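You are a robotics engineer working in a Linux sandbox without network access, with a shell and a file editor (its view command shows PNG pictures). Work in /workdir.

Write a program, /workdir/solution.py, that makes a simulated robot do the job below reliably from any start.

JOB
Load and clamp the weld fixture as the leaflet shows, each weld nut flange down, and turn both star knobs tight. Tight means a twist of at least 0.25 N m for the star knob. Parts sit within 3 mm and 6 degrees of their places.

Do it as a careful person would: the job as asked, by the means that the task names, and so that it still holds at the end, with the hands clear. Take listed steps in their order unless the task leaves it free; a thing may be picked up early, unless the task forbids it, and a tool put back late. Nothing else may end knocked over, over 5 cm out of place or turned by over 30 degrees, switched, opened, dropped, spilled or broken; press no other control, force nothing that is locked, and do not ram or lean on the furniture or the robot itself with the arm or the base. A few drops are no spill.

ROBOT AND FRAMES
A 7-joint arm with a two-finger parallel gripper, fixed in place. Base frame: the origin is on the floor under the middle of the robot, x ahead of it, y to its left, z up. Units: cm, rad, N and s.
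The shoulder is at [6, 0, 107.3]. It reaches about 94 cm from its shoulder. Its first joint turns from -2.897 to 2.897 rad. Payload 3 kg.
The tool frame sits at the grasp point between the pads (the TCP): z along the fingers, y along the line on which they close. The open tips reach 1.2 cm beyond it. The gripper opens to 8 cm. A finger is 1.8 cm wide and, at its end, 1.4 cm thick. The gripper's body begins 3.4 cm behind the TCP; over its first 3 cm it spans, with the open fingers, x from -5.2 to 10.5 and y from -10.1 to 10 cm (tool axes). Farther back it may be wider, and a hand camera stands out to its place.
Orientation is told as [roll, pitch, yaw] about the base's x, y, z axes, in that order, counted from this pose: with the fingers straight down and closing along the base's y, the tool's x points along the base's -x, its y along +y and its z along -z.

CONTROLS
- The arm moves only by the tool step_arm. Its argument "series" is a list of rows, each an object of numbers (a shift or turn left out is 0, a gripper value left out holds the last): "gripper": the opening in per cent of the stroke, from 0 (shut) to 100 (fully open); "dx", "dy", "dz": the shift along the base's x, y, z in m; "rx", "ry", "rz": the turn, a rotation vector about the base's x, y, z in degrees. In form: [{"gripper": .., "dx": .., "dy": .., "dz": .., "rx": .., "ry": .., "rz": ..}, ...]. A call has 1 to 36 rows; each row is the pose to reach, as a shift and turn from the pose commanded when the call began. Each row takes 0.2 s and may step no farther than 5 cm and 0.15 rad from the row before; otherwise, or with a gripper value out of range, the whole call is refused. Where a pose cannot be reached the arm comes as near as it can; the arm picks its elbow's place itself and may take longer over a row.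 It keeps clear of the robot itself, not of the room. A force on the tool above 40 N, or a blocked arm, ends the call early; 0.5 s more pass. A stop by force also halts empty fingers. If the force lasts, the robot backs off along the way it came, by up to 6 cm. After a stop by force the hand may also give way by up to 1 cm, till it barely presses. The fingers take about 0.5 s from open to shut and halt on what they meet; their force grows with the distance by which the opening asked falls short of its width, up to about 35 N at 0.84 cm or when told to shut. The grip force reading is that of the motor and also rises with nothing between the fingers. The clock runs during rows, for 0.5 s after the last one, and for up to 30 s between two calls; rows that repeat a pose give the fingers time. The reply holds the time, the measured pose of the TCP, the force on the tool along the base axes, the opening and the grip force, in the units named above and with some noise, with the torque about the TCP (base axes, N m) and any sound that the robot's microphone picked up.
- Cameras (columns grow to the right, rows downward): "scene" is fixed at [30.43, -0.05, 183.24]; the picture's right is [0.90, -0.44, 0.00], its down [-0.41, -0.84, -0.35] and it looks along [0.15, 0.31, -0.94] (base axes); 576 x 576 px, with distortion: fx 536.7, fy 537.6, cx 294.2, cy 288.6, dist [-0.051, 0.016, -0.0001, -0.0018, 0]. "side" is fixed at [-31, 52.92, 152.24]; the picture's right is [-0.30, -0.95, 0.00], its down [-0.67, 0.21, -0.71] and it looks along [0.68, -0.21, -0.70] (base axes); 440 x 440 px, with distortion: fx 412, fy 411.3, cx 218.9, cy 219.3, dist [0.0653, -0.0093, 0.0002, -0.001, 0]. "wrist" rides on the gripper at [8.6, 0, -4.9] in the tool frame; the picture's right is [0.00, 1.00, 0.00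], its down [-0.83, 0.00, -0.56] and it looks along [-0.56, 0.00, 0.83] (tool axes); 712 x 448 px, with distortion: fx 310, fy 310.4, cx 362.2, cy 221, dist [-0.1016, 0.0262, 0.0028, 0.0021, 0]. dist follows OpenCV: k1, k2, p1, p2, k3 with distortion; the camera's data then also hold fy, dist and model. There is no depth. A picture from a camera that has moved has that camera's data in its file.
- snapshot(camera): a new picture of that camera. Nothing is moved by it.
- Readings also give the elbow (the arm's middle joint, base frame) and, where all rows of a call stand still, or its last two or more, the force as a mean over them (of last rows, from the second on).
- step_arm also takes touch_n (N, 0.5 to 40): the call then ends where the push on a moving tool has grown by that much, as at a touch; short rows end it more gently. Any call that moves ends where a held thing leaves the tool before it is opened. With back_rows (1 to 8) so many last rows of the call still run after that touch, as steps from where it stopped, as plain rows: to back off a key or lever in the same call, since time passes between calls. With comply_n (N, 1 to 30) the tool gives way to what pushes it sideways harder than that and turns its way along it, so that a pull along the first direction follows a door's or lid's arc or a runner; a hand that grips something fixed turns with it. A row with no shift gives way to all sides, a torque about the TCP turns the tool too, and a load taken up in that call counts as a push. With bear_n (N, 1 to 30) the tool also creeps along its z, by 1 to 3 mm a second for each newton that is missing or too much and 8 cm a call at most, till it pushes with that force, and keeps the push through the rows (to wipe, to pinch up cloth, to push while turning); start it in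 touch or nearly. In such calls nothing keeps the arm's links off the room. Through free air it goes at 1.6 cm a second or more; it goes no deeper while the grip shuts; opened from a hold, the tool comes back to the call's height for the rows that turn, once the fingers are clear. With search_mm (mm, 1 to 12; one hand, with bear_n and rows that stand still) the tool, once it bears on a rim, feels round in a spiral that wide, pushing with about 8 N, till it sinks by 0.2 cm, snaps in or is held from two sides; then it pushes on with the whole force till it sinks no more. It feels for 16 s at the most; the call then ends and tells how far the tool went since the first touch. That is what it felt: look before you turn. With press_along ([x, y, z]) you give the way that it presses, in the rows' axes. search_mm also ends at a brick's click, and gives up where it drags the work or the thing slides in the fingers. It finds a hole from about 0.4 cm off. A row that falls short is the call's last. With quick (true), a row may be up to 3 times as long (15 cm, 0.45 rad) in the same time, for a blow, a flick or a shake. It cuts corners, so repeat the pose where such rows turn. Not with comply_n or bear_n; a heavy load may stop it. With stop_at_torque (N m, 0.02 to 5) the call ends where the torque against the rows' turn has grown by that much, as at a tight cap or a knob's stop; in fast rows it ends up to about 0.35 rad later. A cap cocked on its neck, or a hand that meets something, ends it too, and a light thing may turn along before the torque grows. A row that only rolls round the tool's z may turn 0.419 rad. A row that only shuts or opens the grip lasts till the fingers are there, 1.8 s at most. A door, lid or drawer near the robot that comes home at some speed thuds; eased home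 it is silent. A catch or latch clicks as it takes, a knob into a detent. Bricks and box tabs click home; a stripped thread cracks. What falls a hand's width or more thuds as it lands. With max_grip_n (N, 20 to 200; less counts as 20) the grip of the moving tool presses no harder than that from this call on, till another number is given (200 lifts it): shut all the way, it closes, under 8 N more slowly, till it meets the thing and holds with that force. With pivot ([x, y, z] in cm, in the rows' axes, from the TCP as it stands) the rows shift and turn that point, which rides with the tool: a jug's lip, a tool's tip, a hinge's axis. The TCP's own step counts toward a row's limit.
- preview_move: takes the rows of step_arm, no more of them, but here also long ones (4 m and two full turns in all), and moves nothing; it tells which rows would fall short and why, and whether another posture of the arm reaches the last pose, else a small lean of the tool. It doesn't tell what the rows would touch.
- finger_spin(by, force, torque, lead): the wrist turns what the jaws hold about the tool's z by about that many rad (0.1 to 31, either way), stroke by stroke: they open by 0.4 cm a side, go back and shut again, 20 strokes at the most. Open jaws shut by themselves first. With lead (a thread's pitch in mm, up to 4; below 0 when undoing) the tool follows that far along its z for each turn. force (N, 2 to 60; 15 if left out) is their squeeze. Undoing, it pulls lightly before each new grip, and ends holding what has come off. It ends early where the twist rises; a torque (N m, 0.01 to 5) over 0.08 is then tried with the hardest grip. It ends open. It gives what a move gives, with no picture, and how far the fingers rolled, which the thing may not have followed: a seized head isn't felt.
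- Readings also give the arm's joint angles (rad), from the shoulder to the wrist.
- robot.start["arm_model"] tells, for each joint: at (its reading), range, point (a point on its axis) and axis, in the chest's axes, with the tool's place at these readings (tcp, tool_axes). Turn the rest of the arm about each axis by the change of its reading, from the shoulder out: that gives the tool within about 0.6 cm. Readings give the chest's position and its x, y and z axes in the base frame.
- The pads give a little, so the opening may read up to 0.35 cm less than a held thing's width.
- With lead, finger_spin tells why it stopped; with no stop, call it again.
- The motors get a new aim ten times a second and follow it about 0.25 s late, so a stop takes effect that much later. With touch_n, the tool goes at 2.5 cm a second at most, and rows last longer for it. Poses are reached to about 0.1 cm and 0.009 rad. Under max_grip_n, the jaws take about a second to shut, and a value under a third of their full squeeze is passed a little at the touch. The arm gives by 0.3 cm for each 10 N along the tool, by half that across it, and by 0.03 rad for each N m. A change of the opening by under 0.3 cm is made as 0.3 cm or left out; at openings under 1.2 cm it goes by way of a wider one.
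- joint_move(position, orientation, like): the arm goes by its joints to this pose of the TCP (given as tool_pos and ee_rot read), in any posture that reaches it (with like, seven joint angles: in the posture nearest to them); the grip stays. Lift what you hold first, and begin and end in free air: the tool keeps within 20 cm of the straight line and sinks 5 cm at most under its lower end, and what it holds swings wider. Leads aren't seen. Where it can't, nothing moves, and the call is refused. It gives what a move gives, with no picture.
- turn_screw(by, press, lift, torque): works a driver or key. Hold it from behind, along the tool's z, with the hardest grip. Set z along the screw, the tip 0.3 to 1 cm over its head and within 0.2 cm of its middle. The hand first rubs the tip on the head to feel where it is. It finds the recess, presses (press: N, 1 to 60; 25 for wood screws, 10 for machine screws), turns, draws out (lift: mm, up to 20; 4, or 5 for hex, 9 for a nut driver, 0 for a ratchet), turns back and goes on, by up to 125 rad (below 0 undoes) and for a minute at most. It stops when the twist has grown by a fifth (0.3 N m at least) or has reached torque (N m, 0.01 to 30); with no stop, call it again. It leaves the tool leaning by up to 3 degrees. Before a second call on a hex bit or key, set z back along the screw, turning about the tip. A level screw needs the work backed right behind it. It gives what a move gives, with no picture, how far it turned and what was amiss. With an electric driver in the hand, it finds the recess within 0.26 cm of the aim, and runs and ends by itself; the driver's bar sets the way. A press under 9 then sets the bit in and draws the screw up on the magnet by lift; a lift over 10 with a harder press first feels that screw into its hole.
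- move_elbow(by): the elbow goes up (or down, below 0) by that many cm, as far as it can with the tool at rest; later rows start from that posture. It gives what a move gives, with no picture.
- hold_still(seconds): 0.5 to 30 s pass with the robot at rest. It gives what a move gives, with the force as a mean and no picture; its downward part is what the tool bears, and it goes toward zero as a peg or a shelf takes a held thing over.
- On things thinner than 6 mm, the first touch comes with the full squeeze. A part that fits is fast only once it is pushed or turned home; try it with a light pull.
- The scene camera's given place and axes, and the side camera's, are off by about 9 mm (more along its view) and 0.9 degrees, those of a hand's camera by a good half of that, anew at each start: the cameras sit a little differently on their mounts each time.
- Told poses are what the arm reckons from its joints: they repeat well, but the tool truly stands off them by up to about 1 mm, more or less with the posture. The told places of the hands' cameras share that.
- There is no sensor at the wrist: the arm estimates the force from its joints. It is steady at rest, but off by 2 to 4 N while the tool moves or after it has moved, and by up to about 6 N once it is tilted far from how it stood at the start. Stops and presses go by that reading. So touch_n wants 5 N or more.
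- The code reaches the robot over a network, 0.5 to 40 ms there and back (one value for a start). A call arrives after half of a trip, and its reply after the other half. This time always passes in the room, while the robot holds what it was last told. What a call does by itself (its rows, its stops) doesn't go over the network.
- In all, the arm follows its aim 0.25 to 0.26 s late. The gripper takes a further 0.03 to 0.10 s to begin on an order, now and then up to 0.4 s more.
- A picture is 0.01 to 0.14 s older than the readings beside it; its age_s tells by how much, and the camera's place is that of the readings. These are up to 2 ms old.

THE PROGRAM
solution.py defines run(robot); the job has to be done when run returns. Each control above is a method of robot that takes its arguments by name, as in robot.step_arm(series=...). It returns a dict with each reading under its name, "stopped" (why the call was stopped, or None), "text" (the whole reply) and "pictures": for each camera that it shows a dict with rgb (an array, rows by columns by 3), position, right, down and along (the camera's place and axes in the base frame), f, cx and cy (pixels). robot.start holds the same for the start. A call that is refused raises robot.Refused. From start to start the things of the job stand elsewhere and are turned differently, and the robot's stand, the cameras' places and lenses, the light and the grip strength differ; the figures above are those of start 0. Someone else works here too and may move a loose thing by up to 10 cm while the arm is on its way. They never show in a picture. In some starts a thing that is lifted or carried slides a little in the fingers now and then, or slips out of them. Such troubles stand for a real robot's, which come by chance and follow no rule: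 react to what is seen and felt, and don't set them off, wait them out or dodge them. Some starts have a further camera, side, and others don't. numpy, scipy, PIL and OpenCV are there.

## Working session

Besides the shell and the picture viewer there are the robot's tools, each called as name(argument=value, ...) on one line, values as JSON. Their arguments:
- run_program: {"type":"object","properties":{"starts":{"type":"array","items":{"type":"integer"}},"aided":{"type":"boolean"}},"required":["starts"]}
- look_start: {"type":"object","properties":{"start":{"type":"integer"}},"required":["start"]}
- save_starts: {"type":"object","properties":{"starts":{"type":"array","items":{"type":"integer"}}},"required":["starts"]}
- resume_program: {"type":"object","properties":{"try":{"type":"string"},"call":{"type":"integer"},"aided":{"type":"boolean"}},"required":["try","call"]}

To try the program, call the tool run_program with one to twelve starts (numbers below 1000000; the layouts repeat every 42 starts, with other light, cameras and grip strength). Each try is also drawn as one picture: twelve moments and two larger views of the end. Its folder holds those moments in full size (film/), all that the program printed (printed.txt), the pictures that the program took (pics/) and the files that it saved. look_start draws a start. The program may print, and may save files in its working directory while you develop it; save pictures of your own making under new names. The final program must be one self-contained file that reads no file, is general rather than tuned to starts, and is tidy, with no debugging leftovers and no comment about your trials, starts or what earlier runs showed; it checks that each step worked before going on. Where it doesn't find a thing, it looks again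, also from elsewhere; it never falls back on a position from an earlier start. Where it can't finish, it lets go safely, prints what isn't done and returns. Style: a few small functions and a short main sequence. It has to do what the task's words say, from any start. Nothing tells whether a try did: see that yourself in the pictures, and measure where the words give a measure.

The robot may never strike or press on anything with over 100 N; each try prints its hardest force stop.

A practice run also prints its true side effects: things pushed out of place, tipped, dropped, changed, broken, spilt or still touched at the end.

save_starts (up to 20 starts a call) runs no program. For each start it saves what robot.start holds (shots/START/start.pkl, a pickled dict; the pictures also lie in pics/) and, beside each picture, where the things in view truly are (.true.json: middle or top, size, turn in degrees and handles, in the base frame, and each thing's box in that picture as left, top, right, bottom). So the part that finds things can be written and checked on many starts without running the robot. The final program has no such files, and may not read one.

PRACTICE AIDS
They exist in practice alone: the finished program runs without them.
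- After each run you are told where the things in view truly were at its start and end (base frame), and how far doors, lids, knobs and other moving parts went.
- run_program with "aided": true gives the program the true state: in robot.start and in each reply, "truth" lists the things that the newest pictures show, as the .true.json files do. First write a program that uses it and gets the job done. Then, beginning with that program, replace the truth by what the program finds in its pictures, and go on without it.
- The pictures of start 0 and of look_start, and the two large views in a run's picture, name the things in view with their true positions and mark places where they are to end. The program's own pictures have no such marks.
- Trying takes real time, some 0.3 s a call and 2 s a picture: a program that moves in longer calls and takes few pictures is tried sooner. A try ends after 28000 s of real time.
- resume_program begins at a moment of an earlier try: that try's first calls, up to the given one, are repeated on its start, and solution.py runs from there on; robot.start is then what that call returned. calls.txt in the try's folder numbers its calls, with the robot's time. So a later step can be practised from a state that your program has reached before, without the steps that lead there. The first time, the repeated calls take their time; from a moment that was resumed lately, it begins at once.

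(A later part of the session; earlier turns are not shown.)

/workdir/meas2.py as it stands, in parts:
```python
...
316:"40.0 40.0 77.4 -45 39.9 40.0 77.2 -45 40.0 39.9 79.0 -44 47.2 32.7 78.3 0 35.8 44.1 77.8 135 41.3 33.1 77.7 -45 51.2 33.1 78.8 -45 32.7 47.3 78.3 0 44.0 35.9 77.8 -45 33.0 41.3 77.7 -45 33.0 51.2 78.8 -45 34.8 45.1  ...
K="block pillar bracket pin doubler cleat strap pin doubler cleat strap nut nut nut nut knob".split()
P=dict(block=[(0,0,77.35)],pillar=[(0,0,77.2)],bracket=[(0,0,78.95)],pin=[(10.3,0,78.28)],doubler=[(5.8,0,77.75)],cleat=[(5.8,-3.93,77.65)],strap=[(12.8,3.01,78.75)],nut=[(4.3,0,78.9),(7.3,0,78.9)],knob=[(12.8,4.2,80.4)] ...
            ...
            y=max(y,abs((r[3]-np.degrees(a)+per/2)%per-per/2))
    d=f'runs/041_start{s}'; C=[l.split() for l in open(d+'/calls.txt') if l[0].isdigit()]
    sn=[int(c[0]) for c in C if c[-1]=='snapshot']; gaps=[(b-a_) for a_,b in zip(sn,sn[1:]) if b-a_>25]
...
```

run_program(starts=[372,377,379,383,388,391,396,400,404,409])

```text
start 372: the program ran to its end; ended at 959 s after 451 calls; force stops 0; side effects: none; picture: runs/055_start372/film.png
truly, at the start (base frame, cm): backing block middle [39.9, 64.3, 76.0], turned 152.0 degrees; hinge pillar middle [37.4, 29.5, 74.9], turned -44.0 degrees; door stay bracket middle [67.7, 26.1, 75.9], turned -12.0 degrees; pilot pin middle [34.5, 41.5, 76.4], turned -154.0 degrees; hinge doubler middle [21.8, 79.2, 74.7], turned -26.0 degrees; angle cleat middle [83.0, 18.1, 75.2], turned 165.0 degrees; clamp strap middle [52.7, 19.8, 74.6], turned 137.0 degrees; pilot pin middle [17.5, 46.1, 76.5], turned -22.0 degrees; hinge doubler middle [30.5, 52.4, 74.7], turned -115.0 degrees; angle cleat middle [52.2, 8.0, 75.2], turned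 37.0 degrees; clamp strap middle [65.9, 8.1, 74.6], turned 34.0 degrees; weld nut middle [14.1, 63.9, 74.5], turned 10.0 degrees; weld nut middle [12.1, 59.2, 74.5], turned 22.0 degrees; weld nut middle [19.3, 59.2, 74.5], turned 152.0 degrees; weld nut middle [38.4, 57.2, 74.5], turned -137.0 degrees; star knob middle [28.6, 28.9, 75.0], turned -50.0 degrees
truly, at the end (base frame, cm): backing block middle [47.1, 39.9, 77.4], turned 135.0 degrees; hinge pillar middle [47.1, 39.9, 77.2], turned -45.0 degrees; door stay bracket middle [47.0, 40.0, 79.0], turned -45.0 degrees; pilot pin middle [39.7, 47.2, 78.3], turned 123.0 degrees; hinge doubler middle [51.1, 35.9, 77.8], turned -45.0 degrees; angle cleat middle [48.4, 33.1, 77.7], turned -45.0 degrees; clamp strap middle [40.1, 51.1, 78.8], turned -45.0 degrees; pilot pin middle [54.4, 32.7, 78.3], turned -69.0 degrees; hinge doubler middle [42.9, 44.0, 77.8], turned 136.0 degrees; angle cleat middle [40.1, 41.2, 77.7], turned -45.0 degrees; clamp strap middle [58.3, 33.1, 78.8], turned -45.0 degrees; weld nut middle [50.1, 36.9, 78.9], turned -45.0 degrees; weld nut middle [44.0, 43.0, 78.9], turned 15.0 degrees; weld nut middle [41.9, 45.1, 78.9], turned 135.0 degrees; weld nut middle [52.2, 34.8, 78.9], turned 135.0 degrees; star knob middle [40.9, 52.0, 80.4], turned -7.0 degrees
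The fixture is loaded and both knobs are tight.

start 377: the program ran to its end; ended at 1000 s after 458 calls; force stops 0; side effects: none; picture: runs/055_start377/film.png
truly, at the start (base frame, cm): backing block middle [48.3, 54.8, 76.0], turned -52.0 degrees; hinge pillar middle [36.2, 31.2, 74.9], turned -48.0 degrees; door stay bracket middle [65.2, 7.8, 75.9], turned -68.0 degrees; pilot pin middle [17.3, 69.5, 76.5], turned 160.0 degrees; hinge doubler middle [14.5, 49.8, 74.7], turned 9.0 degrees; angle cleat middle [63.0, 19.3, 75.2], turned 127.0 degrees; clamp strap middle [55.6, 19.5, 74.6], turned 47.0 degrees; pilot pin middle [31.0, 25.4, 76.5], turned 67.0 degrees; hinge doubler middle [-0.2, 72.3, 74.7], turned -89.0 degrees; angle cleat middle [71.3, 33.7, 75.2], turned 117.0 degrees; clamp strap middle [61.7, 30.0, 74.6], turned 44.0 degrees; weld nut middle [0.2, 61.4, 74.5], turned -55.0 degrees; weld nut middle [18.0, 57.1, 74.5], turned 169.0 degrees; weld nut middle [37.1, 81.5, 74.5], turned 76.0 degrees; weld nut middle [18.1, 78.4, 74.5], turned -42.0 degrees; star knob middle [54.5, 3.7, 75.0], turned -21.0 degrees
truly, at the end (base frame, cm): backing block middle [43.5, 43.5, 77.4], turned -45.0 degrees; hinge pillar middle [43.5, 43.5, 77.2], turned -45.0 degrees; door stay bracket middle [43.5, 43.6, 79.0], turned -45.0 degrees; pilot pin middle [50.8, 36.2, 78.3], turned 114.0 degrees; hinge doubler middle [39.4, 47.6, 77.8], turned -45.0 degrees; angle cleat middle [36.7, 44.8, 77.7], turned -45.0 degrees; clamp strap middle [54.7, 36.6, 78.8], turned -45.0 degrees; pilot pin middle [36.2, 50.8, 78.3], turned 82.0 degrees; hinge doubler middle [47.6, 39.3, 77.8], turned 135.0 degrees; angle cleat middle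 [44.8, 36.6, 77.7], turned -45.0 degrees; clamp strap middle [36.6, 54.7, 78.8], turned -45.0 degrees; weld nut middle [46.6, 40.4, 78.9], turned -105.0 degrees; weld nut middle [38.3, 48.7, 78.9], turned 135.0 degrees; weld nut middle [48.6, 38.3, 78.9], turned 15.0 degrees; weld nut middle [40.5, 46.5, 78.9], turned -105.0 degrees; star knob middle [55.5, 37.4, 80.4], turned -18.0 degrees
knob: the knob didn't come up
The fixture is loaded and both knobs are tight.

start 379: the program ran to its end; ended at 910 s after 431 calls; force stops 0; side effects: none; picture: runs/055_start379/film.png
truly, at the start (base frame, cm): backing block middle [55.9, 28.6, 76.0], turned 162.0 degrees; hinge pillar middle [50.5, 0.0, 74.9], turned -88.0 degrees; door stay bracket middle [52.4, -40.4, 75.9], turned 171.0 degrees; pilot pin middle [48.0, 32.3, 76.5], turned 69.0 degrees; hinge doubler middle [51.9, 21.5, 74.7], turned 179.0 degrees; angle cleat middle [46.0, -23.6, 75.2], turned 142.0 degrees; clamp strap middle [60.6, -28.0, 74.6], turned 180.0 degrees; pilot pin middle [75.7, 4.4, 76.5], turned 171.0 degrees; hinge doubler middle [67.1, 38.4, 74.7], turned -148.0 degrees; angle cleat middle [63.5, -46.1, 75.2], turned 174.0 degrees; clamp strap middle [70.3, -32.1, 74.6], turned 40.0 degrees; weld nut middle [52.1, 41.8, 74.5], turned 34.0 degrees; weld nut middle [68.5, 20.8, 74.5], turned 146.0 degrees; weld nut middle [57.6, 15.5, 74.5], turned 27.0 degrees; weld nut middle [64.2, 29.8, 74.5], turned -8.0 degrees; star knob middle [43.7, -2.8, 75.0], turned 0.0 degrees
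truly, at the end (base frame, cm): backing block middle [66.5, 0.1, 77.4], turned 90.0 degrees; hinge pillar middle [66.5, 0.1, 77.2], turned -90.0 degrees; door stay bracket middle [66.5, 0.1, 79.0], turned -90.0 degrees; pilot pin middle [66.5, -10.2, 78.3], turned 19.0 degrees; hinge doubler middle [66.4, 5.9, 77.8], turned 90.0 degrees; angle cleat middle [62.6, 5.9, 77.7], turned -90.0 degrees; clamp strap middle [69.5, 12.9, 78.8], turned -90.0 degrees; pilot pin middle [66.5, 10.4, 78.3], turned -96.0 degrees; hinge doubler middle [66.5, -5.8, 77.8], turned 90.0 degrees; angle cleat middle [62.6, -5.7, 77.7], turned -90.0 degrees; clamp strap middle [69.5, -12.8, 78.8], turned -90.0 degrees; weld nut middle [66.5, -4.3, 78.9], turned -30.0 degrees; weld nut middle [66.5, -7.2, 78.9], turned 91.0 degrees; weld nut middle [66.5, 7.3, 78.9], turned -30.0 degrees; weld nut middle [66.5, 4.3, 78.9], turned -30.0 degrees; star knob middle [70.7, 12.8, 80.4], turned 71.0 degrees
The fixture is loaded and both knobs are tight.

start 383: the program ran to its end; ended at 1034 s after 479 calls; force stops 0; side effects: none; picture: runs/055_start383/film.png
truly, at the start (base frame, cm): backing block middle [43.6, 76.6, 76.0], turned -23.0 degrees; hinge pillar middle [45.6, 26.5, 74.9], turned -44.0 degrees; door stay bracket middle [69.4, -7.3, 75.9], turned 46.0 degrees; pilot pin middle [43.6, 51.5, 76.5], turned -117.0 degrees; hinge doubler middle [25.8, 55.1, 74.7], turned -154.0 degrees; angle cleat middle [60.0, 49.2, 75.2], turned -39.0 degrees; clamp strap middle [84.9, 18.2, 74.6], turned -175.0 degrees; pilot pin middle [52.7, 57.5, 76.5], turned -15.0 degrees; hinge doubler middle [37.0, 47.7, 74.7], turned -150.0 degrees; angle cleat middle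 [75.2, -4.6, 75.2], turned -89.0 degrees; clamp strap middle [64.9, 6.5, 74.6], turned 15.0 degrees; weld nut middle [33.1, 57.4, 74.5], turned -57.0 degrees; weld nut middle [15.8, 53.8, 74.5], turned -134.0 degrees; weld nut middle [23.2, 66.7, 74.5], turned 54.0 degrees; weld nut middle [47.7, 67.4, 74.5], turned -98.0 degrees; star knob middle [79.3, 26.4, 75.0], turned -80.0 degrees
truly, at the end (base frame, cm): backing block middle [57.6, 36.4, 77.4], turned -45.0 degrees; hinge pillar middle [57.7, 36.4, 77.2], turned -45.0 degrees; door stay bracket middle [57.6, 36.4, 79.0], turned -45.0 degrees; pilot pin middle [50.4, 43.7, 78.3], turned -87.0 degrees; hinge doubler middle [61.7, 32.4, 77.8], turned 135.0 degrees; angle cleat middle [59.0, 29.5, 77.7], turned -45.0 degrees; clamp strap middle [68.8, 29.5, 78.8], turned -45.0 degrees; pilot pin middle [65.0, 29.1, 78.3], turned -13.0 degrees; hinge doubler middle [53.5, 40.5, 77.8], turned 135.0 degrees; angle cleat middle [50.8, 37.7, 77.7], turned -45.0 degrees; clamp strap middle [50.7, 47.7, 78.8], turned -45.0 degrees; weld nut middle [52.5, 41.6, 78.9], turned -105.0 degrees; weld nut middle [60.7, 33.4, 78.9], turned -165.0 degrees; weld nut middle [62.8, 31.2, 78.9], turned 15.0 degrees; weld nut middle [54.6, 39.5, 78.9], turned -105.0 degrees; star knob middle [51.5, 48.4, 80.4], turned -144.0 degrees
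block: the block is not where it was
The fixture is loaded and both knobs are tight.

start 388: the program ran to its end; ended at 905 s after 435 calls; force stops 0; side effects: none; picture: runs/055_start388/film.png
truly, at the start (base frame, cm): backing block middle [58.2, 24.8, 76.0], turned -51.0 degrees; hinge pillar middle [46.5, -8.0, 74.9], turned 90.0 degrees; door stay bracket middle [77.3, -47.4, 75.9], turned -130.0 degrees; pilot pin middle [65.6, 6.9, 76.5], turned 145.0 degrees; hinge doubler middle [50.5, 36.6, 74.7], turned -134.0 degrees; angle cleat middle [46.3, -27.8, 75.2], turned -176.0 degrees; clamp strap middle [69.0, -31.2, 74.6], turned -32.0 degrees; pilot pin middle [74.2, -17.9, 76.5], turned -64.0 degrees; hinge doubler middle [53.3, 16.8, 74.7], turned -107.0 degrees; angle cleat middle [50.0, -52.1, 75.2], turned -146.0 degrees; clamp strap middle [52.9, -38.9, 74.6], turned -70.0 degrees; weld nut middle [71.4, -6.1, 74.5], turned -94.0 degrees; weld nut middle [43.4, 12.2, 74.5], turned 164.0 degrees; weld nut middle [38.2, 0.1, 74.5], turned -148.0 degrees; weld nut middle [72.4, 21.6, 74.5], turned -130.0 degrees; star knob middle [38.6, -13.6, 75.0], turned 173.0 degrees
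truly, at the end (base frame, cm): backing block middle [61.6, -10.0, 77.4], turned -90.0 degrees; hinge pillar middle [61.5, -10.0, 77.2], turned 90.0 degrees; door stay bracket middle [61.6, -9.9, 79.0], turned -90.0 degrees; pilot pin middle [61.5, 0.3, 78.3], turned 150.0 degrees; hinge doubler middle [61.5, -15.8, 77.8], turned 90.0 degrees; angle cleat middle [57.6, -4.2, 77.7], turned -90.0 degrees; clamp strap middle [64.5, 2.7, 78.8], turned -90.0 degrees; pilot pin middle [61.5, -20.3, 78.3], turned -156.0 degrees; hinge doubler middle [61.6, -4.1, 77.8], turned -90.0 degrees; angle cleat middle [57.5, -15.8, 77.7], turned -90.0 degrees; clamp strap middle [64.6, -22.7, 78.8], turned -90.0 degrees; weld nut middle [61.6, -17.3, 78.9], turned -90.0 degrees; weld nut middle [61.5, -2.7, 78.9], turned 149.0 degrees; weld nut middle [61.5, -5.7, 78.9], turned -150.0 degrees; weld nut middle [61.5, -14.3, 78.9], turned 150.0 degrees; star knob middle [65.7, 2.8, 80.4], turned -120.0 degrees
The fixture is loaded and both knobs are tight.

start 391: the program ran to its end; ended at 987 s after 451 calls; force stops 0; side effects: none; picture: runs/055_start391/film.png
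truly, at the start (base frame, cm): backing block middle [87.8, 34.5, 76.0], turned 175.0 degrees; hinge pillar middle [48.0, 8.2, 74.9], turned -102.0 degrees; door stay bracket middle [75.3, -28.8, 75.9], turned -150.0 degrees; pilot pin middle [80.1, -1.4, 76.5], turned -74.0 degrees; hinge doubler middle [63.7, 36.9, 74.7], turned 57.0 degrees; angle cleat middle [78.9, -42.3, 75.2], turned -157.0 degrees; clamp strap middle [47.8, -12.3, 74.6], turned 28.0 degrees; pilot pin middle [79.6, 12.8, 76.5], turned 55.0 degrees; hinge doubler middle [50.8, 34.6, 74.7], turned 117.0 degrees; angle cleat middle [79.1, -10.0, 75.2], turned -137.0 degrees; clamp strap middle [65.8, -21.3, 74.6], turned 135.0 degrees; weld nut middle [76.8, 20.2, 74.5], turned 80.0 degrees; weld nut middle [66.0, 26.9, 74.5], turned -135.0 degrees; weld nut middle [56.4, 23.5, 74.5], turned -174.0 degrees; weld nut middle [51.9, 47.7, 74.5], turned 94.0 degrees; star knob middle [50.0, -27.5, 75.0], turned 68.0 degrees
truly, at the end (base frame, cm): backing block middle [66.6, 0.0, 77.4], turned 90.0 degrees; hinge pillar middle [66.6, 0.1, 77.2], turned -90.0 degrees; door stay bracket middle [66.6, 0.1, 79.0], turned -90.0 degrees; pilot pin middle [66.5, -10.3, 78.3], turned -170.0 degrees; hinge doubler middle [66.5, 5.9, 77.8], turned 90.0 degrees; angle cleat middle [62.5, -5.9, 77.7], turned -90.0 degrees; clamp strap middle [69.6, 12.8, 78.8], turned -90.0 degrees; pilot pin middle [66.5, 10.3, 78.3], turned 145.0 degrees; hinge doubler middle [66.6, -5.7, 77.8], turned 90.0 degrees; angle cleat middle [62.6, 5.7, 77.7], turned -90.0 degrees; clamp strap middle [69.5, -12.8, 78.8], turned -90.0 degrees; weld nut middle [66.6, 7.3, 78.9], turned 150.0 degrees; weld nut middle [66.6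, -4.3, 78.9], turned -150.0 degrees; weld nut middle [66.4, 4.3, 78.9], turned 150.0 degrees; weld nut middle [66.5, -7.3, 78.9], turned 30.0 degrees; star knob middle [70.7, 12.8, 80.4], turned 4.0 degrees
cleat: a move stopped in row 5: the held thing left the tool
The fixture is loaded and both knobs are tight.

start 396: the program ran to its end; ended at 982 s after 453 calls; force stops 0; side effects: none; picture: runs/055_start396/film.png
truly, at the start (base frame, cm): backing block middle [0.9, 59.2, 76.0], turned 136.0 degrees; hinge pillar middle [24.3, 29.7, 74.9], turned 130.0 degrees; door stay bracket middle [48.6, 27.3, 75.9], turned -143.0 degrees; pilot pin middle [6.2, 51.1, 76.5], turned -25.0 degrees; hinge doubler middle [28.2, 82.6, 74.7], turned 148.0 degrees; angle cleat middle [52.8, 32.7, 75.2], turned 155.0 degrees; clamp strap middle [58.4, 6.5, 74.6], turned -135.0 degrees; pilot pin middle [14.6, 65.1, 76.5], turned -79.0 degrees; hinge doubler middle [15.0, 52.2, 74.7], turned 154.0 degrees; angle cleat middle [56.3, -1.8, 75.2], turned -124.0 degrees; clamp strap middle [71.0, 20.1, 74.6], turned -168.0 degrees; weld nut middle [42.8, 53.4, 74.5], turned 170.0 degrees; weld nut middle [0.9, 48.0, 74.5], turned 74.0 degrees; weld nut middle [2.3, 75.4, 74.5], turned 175.0 degrees; weld nut middle [20.1, 58.8, 74.5], turned -129.0 degrees; star knob middle [63.6, 31.5, 75.0], turned -54.0 degrees
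truly, at the end (base frame, cm): backing block middle [36.4, 43.5, 77.4], turned 135.0 degrees; hinge pillar middle [36.4, 43.5, 77.2], turned 135.0 degrees; door stay bracket middle [36.4, 43.5, 79.0], turned -45.0 degrees; pilot pin middle [43.7, 36.2, 78.3], turned -53.0 degrees; hinge doubler middle [40.5, 39.4, 77.8], turned 135.0 degrees; angle cleat middle [37.7, 36.6, 77.7], turned -45.0 degrees; clamp strap middle [47.6, 36.5, 78.8], turned -45.0 degrees; pilot pin middle [29.1, 50.8, 78.3], turned -80.0 degrees; hinge doubler middle [32.3, 47.7, 77.8], turned 135.0 degrees; angle cleat middle [29.5, 44.8, 77.7], turned -45.0 degrees; clamp strap middle [29.4, 54.6, 78.8], turned -45.0 degrees; weld nut middle [31.2, 48.7, 78.9], turned 135.0 degrees; weld nut middle [39.4, 40.4, 78.9], turned 15.0 degrees; weld nut middle [41.5, 38.3, 78.9], turned 135.0 degrees; weld nut middle [33.4, 46.5, 78.9], turned -106.0 degrees; star knob middle [30.3, 55.5, 80.4], turned -133.0 degrees
The fixture is loaded and both knobs are tight.

start 400: the program ran to its end; ended at 914 s after 443 calls; force stops 0; side effects: none; picture: runs/055_start400/film.png
truly, at the start (base frame, cm): backing block middle [22.2, 69.3, 76.0], turned 23.0 degrees; hinge pillar middle [31.0, 30.9, 74.9], turned -51.0 degrees; door stay bracket middle [51.8, 22.9, 75.9], turned 87.0 degrees; pilot pin middle [42.4, 69.2, 76.5], turned 38.0 degrees; hinge doubler middle [10.9, 49.8, 74.7], turned 135.0 degrees; angle cleat middle [62.6, -4.4, 75.2], turned 128.0 degrees; clamp strap middle [50.5, 10.5, 74.6], turned 11.0 degrees; pilot pin middle [14.0, 60.9, 76.5], turned -79.0 degrees; hinge doubler middle [-3.9, 57.1, 74.7], turned -39.0 degrees; angle cleat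 middle [62.4, 8.3, 75.2], turned -131.0 degrees; clamp strap middle [18.4, 31.0, 74.6], turned -129.0 degrees; weld nut middle [17.3, 64.9, 74.5], turned -8.0 degrees; weld nut middle [4.2, 53.4, 74.5], turned 113.0 degrees; weld nut middle [17.4, 82.8, 74.5], turned -9.0 degrees; weld nut middle [43.9, 63.3, 74.5], turned 10.0 degrees; star knob middle [61.0, 22.1, 75.0], turned 142.0 degrees
truly, at the end (base frame, cm): backing block middle [40.0, 39.9, 77.4], turned -45.0 degrees; hinge pillar middle [40.0, 39.9, 77.2], turned -45.0 degrees; door stay bracket middle [40.0, 39.9, 79.0], turned -45.0 degrees; pilot pin middle [47.3, 32.6, 78.3], turned 11.0 degrees; hinge doubler middle [35.8, 44.1, 77.8], turned 136.0 degrees; angle cleat middle [41.2, 33.1, 77.7], turned -45.0 degrees; clamp strap middle [51.2, 33.1, 78.8], turned -45.0 degrees; pilot pin middle [32.7, 47.2, 78.3], turned -92.0 degrees; hinge doubler middle [44.0, 35.9, 77.8], turned -45.0 degrees; angle cleat middle [33.1, 41.2, 77.7], turned -46.0 degrees; clamp strap middle [32.9, 51.1, 78.8], turned -45.0 degrees; weld nut middle [34.7, 45.1, 78.9], turned -45.0 degrees; weld nut middle [36.9, 43.0, 78.9], turned 75.0 degrees; weld nut middle [45.1, 34.8, 78.9], turned -45.0 degrees; weld nut middle [43.0, 36.9, 78.9], turned -45.0 degrees; star knob middle [33.9, 52.0, 80.4], turned -120.0 degrees
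The fixture is loaded and both knobs are tight.

start 404: the program ran to its end; ended at 929 s after 441 calls; force stops 0; side effects: none; picture: runs/055_start404/film.png
truly, at the start (base frame, cm): backing block middle [64.9, 24.8, 76.0], turned -103.0 degrees; hinge pillar middle [39.4, -7.4, 74.9], turned -118.0 degrees; door stay bracket middle [42.2, -25.3, 75.9], turned -89.0 degrees; pilot pin middle [34.5, 24.2, 76.5], turned 12.0 degrees; hinge doubler middle [45.1, 11.9, 74.7], turned 0.0 degrees; angle cleat middle [46.9, -46.2, 75.2], turned -89.0 degrees; clamp strap middle [61.1, -52.5, 74.6], turned 75.0 degrees; pilot pin middle [65.1, -6.7, 76.4], turned 111.0 degrees; hinge doubler middle [53.3, 14.5, 74.7], turned 47.0 degrees; angle cleat middle [42.3, -37.7, 75.2], turned 151.0 degrees; clamp strap middle [51.3, -59.2, 74.6], turned -60.0 degrees; weld nut middle [55.8, 24.6, 74.5], turned -78.0 degrees; weld nut middle [67.4, -1.4, 74.5], turned 122.0 degrees; weld nut middle [41.8, 20.1, 74.5], turned 29.0 degrees; weld nut middle [36.8, 15.8, 74.5], turned -167.0 degrees; star knob middle [48.5, -39.8, 75.0], turned 66.0 degrees
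truly, at the end (base frame, cm): backing block middle [56.5, -10.1, 77.4], turned -90.0 degrees; hinge pillar middle [56.5, -10.0, 77.2], turned -90.0 degrees; door stay bracket middle [56.5, -10.1, 79.0], turned -90.0 degrees; pilot pin middle [56.5, -20.3, 78.3], turned -42.0 degrees; hinge doubler middle [56.5, -15.8, 77.8], turned -90.0 degrees; angle cleat middle [52.5, -4.1, 77.7], turned -90.0 degrees; clamp strap middle [59.5, 2.8, 78.8], turned -90.0 degrees; pilot pin middle [56.5, 0.3, 78.3], turned 50.0 degrees; hinge doubler middle [56.5, -4.2, 77.8], turned 90.0 degrees; angle cleat middle [52.6, -15.8, 77.7], turned -90.0 degrees; clamp strap middle [59.6, -22.8, 78.8], turned -90.0 degrees; weld nut middle [56.5, -14.2, 78.9], turned -89.0 degrees; weld nut middle [56.5, -17.4, 78.9], turned 30.0 degrees; weld nut middle [56.5, -2.7, 78.9], turned -30.0 degrees; weld nut middle [56.5, -5.7, 78.9], turned 150.0 degrees; star knob middle [60.7, -22.8, 80.4], turned 104.0 degrees
The fixture is loaded and both knobs are tight.

start 409: the program ran to its end; ended at 1052 s after 465 calls; force stops 0; side effects: none; picture: runs/055_start409/film.png
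truly, at the start (base frame, cm): backing block middle [41.8, 29.6, 76.0], turned 98.0 degrees; hinge pillar middle [35.3, 1.1, 74.9], turned 85.0 degrees; door stay bracket middle [40.6, -28.5, 75.9], turned -158.0 degrees; pilot pin middle [55.0, 22.6, 76.5], turned 137.0 degrees; hinge doubler middle [44.1, 23.2, 74.7], turned 8.0 degrees; angle cleat middle [62.5, -40.4, 75.2], turned 56.0 degrees; clamp strap middle [52.3, -31.5, 74.6], turned -114.0 degrees; pilot pin middle [60.9, 5.9, 76.5], turned 173.0 degrees; hinge doubler middle [32.1, 34.2, 74.7], turned -19.0 degrees; angle cleat middle [70.1, -27.0, 75.2], turned 176.0 degrees; clamp strap middle [56.6, -14.2, 74.6], turned -116.0 degrees; weld nut middle [41.4, 45.6, 74.5], turned 153.0 degrees; weld nut middle [60.2, 44.1, 74.5], turned 17.0 degrees; weld nut middle [35.2, 25.4, 74.5], turned -29.0 degrees; weld nut middle [41.7, 37.9, 74.5], turned -159.0 degrees; star knob middle [59.0, -22.3, 75.0], turned 32.0 degrees
truly, at the end (base frame, cm): backing block middle [51.5, 4.9, 77.4], turned 90.0 degrees; hinge pillar middle [51.5, 5.0, 77.2], turned 90.0 degrees; door stay bracket middle [51.4, 4.9, 79.0], turned -90.0 degrees; pilot pin middle [51.5, 15.3, 78.3], turned 107.0 degrees; hinge doubler middle [51.4, -0.7, 77.8], turned -90.0 degrees; angle cleat middle [47.6, -0.8, 77.7], turned -90.0 degrees; clamp strap middle [54.6, 17.7, 78.8], turned -90.0 degrees; pilot pin middle [51.5, -5.3, 78.3], turned 172.0 degrees; hinge doubler middle [51.4, 10.8, 77.8], turned -90.0 degrees; angle cleat middle [47.6, 10.8, 77.7], turned -90.0 degrees; clamp strap middle [54.6, -7.8, 78.8], turned -90.0 degrees; weld nut middle [51.5, -2.3, 78.9], turned 90.0 degrees; weld nut middle [51.5, 0.6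, 78.9], turned -30.0 degrees; weld nut middle [51.5, 12.4, 78.9], turned -90.0 degrees; weld nut middle [51.5, 9.3, 78.9], turned 150.0 degrees; star knob middle [55.7, 17.8, 80.4], turned -52.0 degrees
The fixture is loaded and both knobs are tight.
```

```bash
cd /workdir; md5sum solution.py final_d.py runs/055_start372/solution.py
```

```text
c11cbbade2573409bdea77653f239808  solution.py
c11cbbade2573409bdea77653f239808  final_d.py
c11cbbade2573409bdea77653f239808  runs/055_start372/solution.py
```

```bash
cd /workdir && python - <<'E'
src=open('meas2.py').read()
D='''D={372:"47.1 39.9 77.4 135 47.1 39.9 77.2 -45 47.0 40.0 79.0 -45 39.7 47.2 78.3 0 51.1 35.9 77.8 -45 48.4 33.1 77.7 -45 40.1 51.1 78.8 -45 54.4 32.7 78.3 0 42.9 44.0 77.8 136 40.1 41.2 77.7 -45 58.3 33.1 78.8 -45 50.1 36.9 78.9 0 44.0 43.0 78.9 0 41.9 45.1 78.9 0 52.2 34.8 78.9 0 40.9 52.0 80.4 0",
377:"43.5 43.5 77.4 -45 43.5 43.5 77.2 -45 43.5 43.6 79.0 -45 50.8 36.2 78.3 0 39.4 47.6 77.8 -45 36.7 44.8 77.7 -45 54.7 36.6 78.8 -45 36.2 50.8 78.3 0 47.6 39.3 77.8 135 44.8 36.6 77.7 -45 36.6 54.7 78.8 -45 46.6 40.4 78.9 0 38.3 48.7 78.9 0 48.6 38.3 78.9 0 40.5 46.5 78.9 0 55.5 37.4 80.4 0",
379:"66.5 0.1 77.4 90 66.5 0.1 77.2 -90 66.5 0.1 79.0 -90 66.5 -10.2 78.3 0 66.4 5.9 77.8 90 62.6 5.9 77.7 -90 69.5 12.9 78.8 -90 66.5 10.4 78.3 0 66.5 -5.8 77.8 90 62.6 -5.7 77.7 -90 69.5 -12.8 78.8 -90 66.5 -4.3 78.9 0 66.5 -7.2 78.9 0 66.5 7.3 78.9 0 66.5 4.3 78.9 0 70.7 12.8 80.4 0",
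383:"57.6 36.4 77.4 -45 57.7 36.4 77.2 -45 57.6 36.4 79.0 -45 50.4 43.7 78.3 0 61.7 32.4 77.8 135 59.0 29.5 77.7 -45 68.8 29.5 78.8 -45 65.0 29.1 78.3 0 53.5 40.5 77.8 135 50.8 37.7 77.7 -45 50.7 47.7 78.8 -45 52.5 41.6 78.9 0 60.7 33.4 78.9 0 62.8 31.2 78.9 0 54.6 39.5 78.9 0 51.5 48.4 80.4 0",
388:"61.6 -10.0 77.4 -90 61.5 -10.0 77.2 90 61.6 -9.9 79.0 -90 61.5 0.3 78.3 0 61.5 -15.8 77.8 90 57.6 -4.2 77.7 -90 64.5 2.7 78.8 -90 61.5 -20.3 78.3 0 61.6 -4.1 77.8 -90 57.5 -15.8 77.7 -90 64.6 -22.7 78.8 -90 61.6 -17.3 78.9 0 61.5 -2.7 78.9 0 61.5 -5.7 78.9 0 61.5 -14.3 78.9 0 65.7 2.8 80.4 0",
391:"66.6 0.0 77.4 90 66.6 0.1 77.2 -90 66.6 0.1 79.0 -90 66.5 -10.3 78.3 0 66.5 5.9 77.8 90 62.5 -5.9 77.7 -90 69.6 12.8 78.8 -90 66.5 10.3 78.3 0 66.6 -5.7 77.8 90 62.6 5.7 77.7 -90 69.5 -12.8 78.8 -90 66.6 7.3 78.9 0 66.6 -4.3 78.9 0 66.4 4.3 78.9 0 66.5 -7.3 78.9 0 70.7 12.8 80.4 0",
396:"36.4 43.5 77.4 135 36.4 43.5 77.2 135 36.4 43.5 79.0 -45 43.7 36.2 78.3 0 40.5 39.4 77.8 135 37.7 36.6 77.7 -45 47.6 36.5 78.8 -45 29.1 50.8 78.3 0 32.3 47.7 77.8 135 29.5 44.8 77.7 -45 29.4 54.6 78.8 -45 31.2 48.7 78.9 0 39.4 40.4 78.9 0 41.5 38.3 78.9 0 33.4 46.5 78.9 0 30.3 55.5 80.4 0",
400:"40.0 39.9 77.4 -45 40.0 39.9 77.2 -45 40.0 39.9 79.0 -45 47.3 32.6 78.3 0 35.8 44.1 77.8 136 41.2 33.1 77.7 -45 51.2 33.1 78.8 -45 32.7 47.2 78.3 0 44.0 35.9 77.8 -45 33.1 41.2 77.7 -46 32.9 51.1 78.8 -45 34.7 45.1 78.9 0 36.9 43.0 78.9 0 45.1 34.8 78.9 0 43.0 36.9 78.9 0 33.9 52.0 80.4 0",
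404:"56.5 -10.1 77.4 -90 56.5 -10.0 77.2 -90 56.5 -10.1 79.0 -90 56.5 -20.3 78.3 0 56.5 -15.8 77.8 -90 52.5 -4.1 77.7 -90 59.5 2.8 78.8 -90 56.5 0.3 78.3 0 56.5 -4.2 77.8 90 52.6 -15.8 77.7 -90 59.6 -22.8 78.8 -90 56.5 -14.2 78.9 0 56.5 -17.4 78.9 0 56.5 -2.7 78.9 0 56.5 -5.7 78.9 0 60.7 -22.8 80.4 0",
409:"51.5 4.9 77.4 90 51.5 5.0 77.2 90 51.4 4.9 79.0 -90 51.5 15.3 78.3 0 51.4 -0.7 77.8 -90 47.6 -0.8 77.7 -90 54.6 17.7 78.8 -90 51.5 -5.3 78.3 0 51.4 10.8 77.8 -90 47.6 10.8 77.7 -90 54.6 -7.8 78.8 -90 51.5 -2.3 78.9 0 51.5 0.6 78.9 0 51.5 12.4 78.9 0 51.5 9.3 78.9 0 55.7 17.8 80.4 0"}
'''
src=src[:src.index('D={')]+D+src[src.index('K="block'):]
open('meas3.py','w').write(src.replace('041_start','055_start'))
E
python meas3.py; python - <<'E'
import cv2,glob,numpy as np
ims=[]
for d in sorted(glob.glob('/workdir/runs/055_start*')):
    im=cv2.imread(d+'/film.png')[600:1000,120:520].copy(); cv2.putText(im,d[-3:],(5,25),0,0.9,(0,255,255),2)
    p=sorted(glob.glob(d+'/film/*.png'))[-1]; im=cv2.resize(cv2.imread(p),(380,380),interpolation=cv2.INTER_AREA); cv2.putText(im,d[-3:],(5,25),0,0.9,(0,255,255),2); ims.append(im)
cv2.imwrite('/workdir/v/end055.png',np.vstack([np.hstack(ims[:5]),np.hstack(ims[5:])]))
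E
```

```text
372 worst offset 1.1 mm, worst turn 1 deg strokes ~ [21, 21] tightening ends at call 447
377 worst offset 1.1 mm, worst turn 0 deg strokes ~ [21, 21] tightening ends at call 454
379 worst offset 1.1 mm, worst turn 0 deg strokes ~ [21, 21] tightening ends at call 427
383 worst offset 1.5 mm, worst turn 0 deg strokes ~ [21, 21] tightening ends at call 475
388 worst offset 1.5 mm, worst turn 0 deg strokes ~ [21, 21] tightening ends at call 431
391 worst offset 1.5 mm, worst turn 0 deg strokes ~ [21, 21] tightening ends at call 447
396 worst offset 1.2 mm, worst turn 0 deg strokes ~ [21, 21] tightening ends at call 449
400 worst offset 1.9 mm, worst turn 1 deg strokes ~ [21, 21] tightening ends at call 439
404 worst offset 1.3 mm, worst turn 0 deg strokes ~ [21, 21] tightening ends at call 437
409 worst offset 1.5 mm, worst turn 0 deg strokes ~ [21, 21] tightening ends at call 461
```

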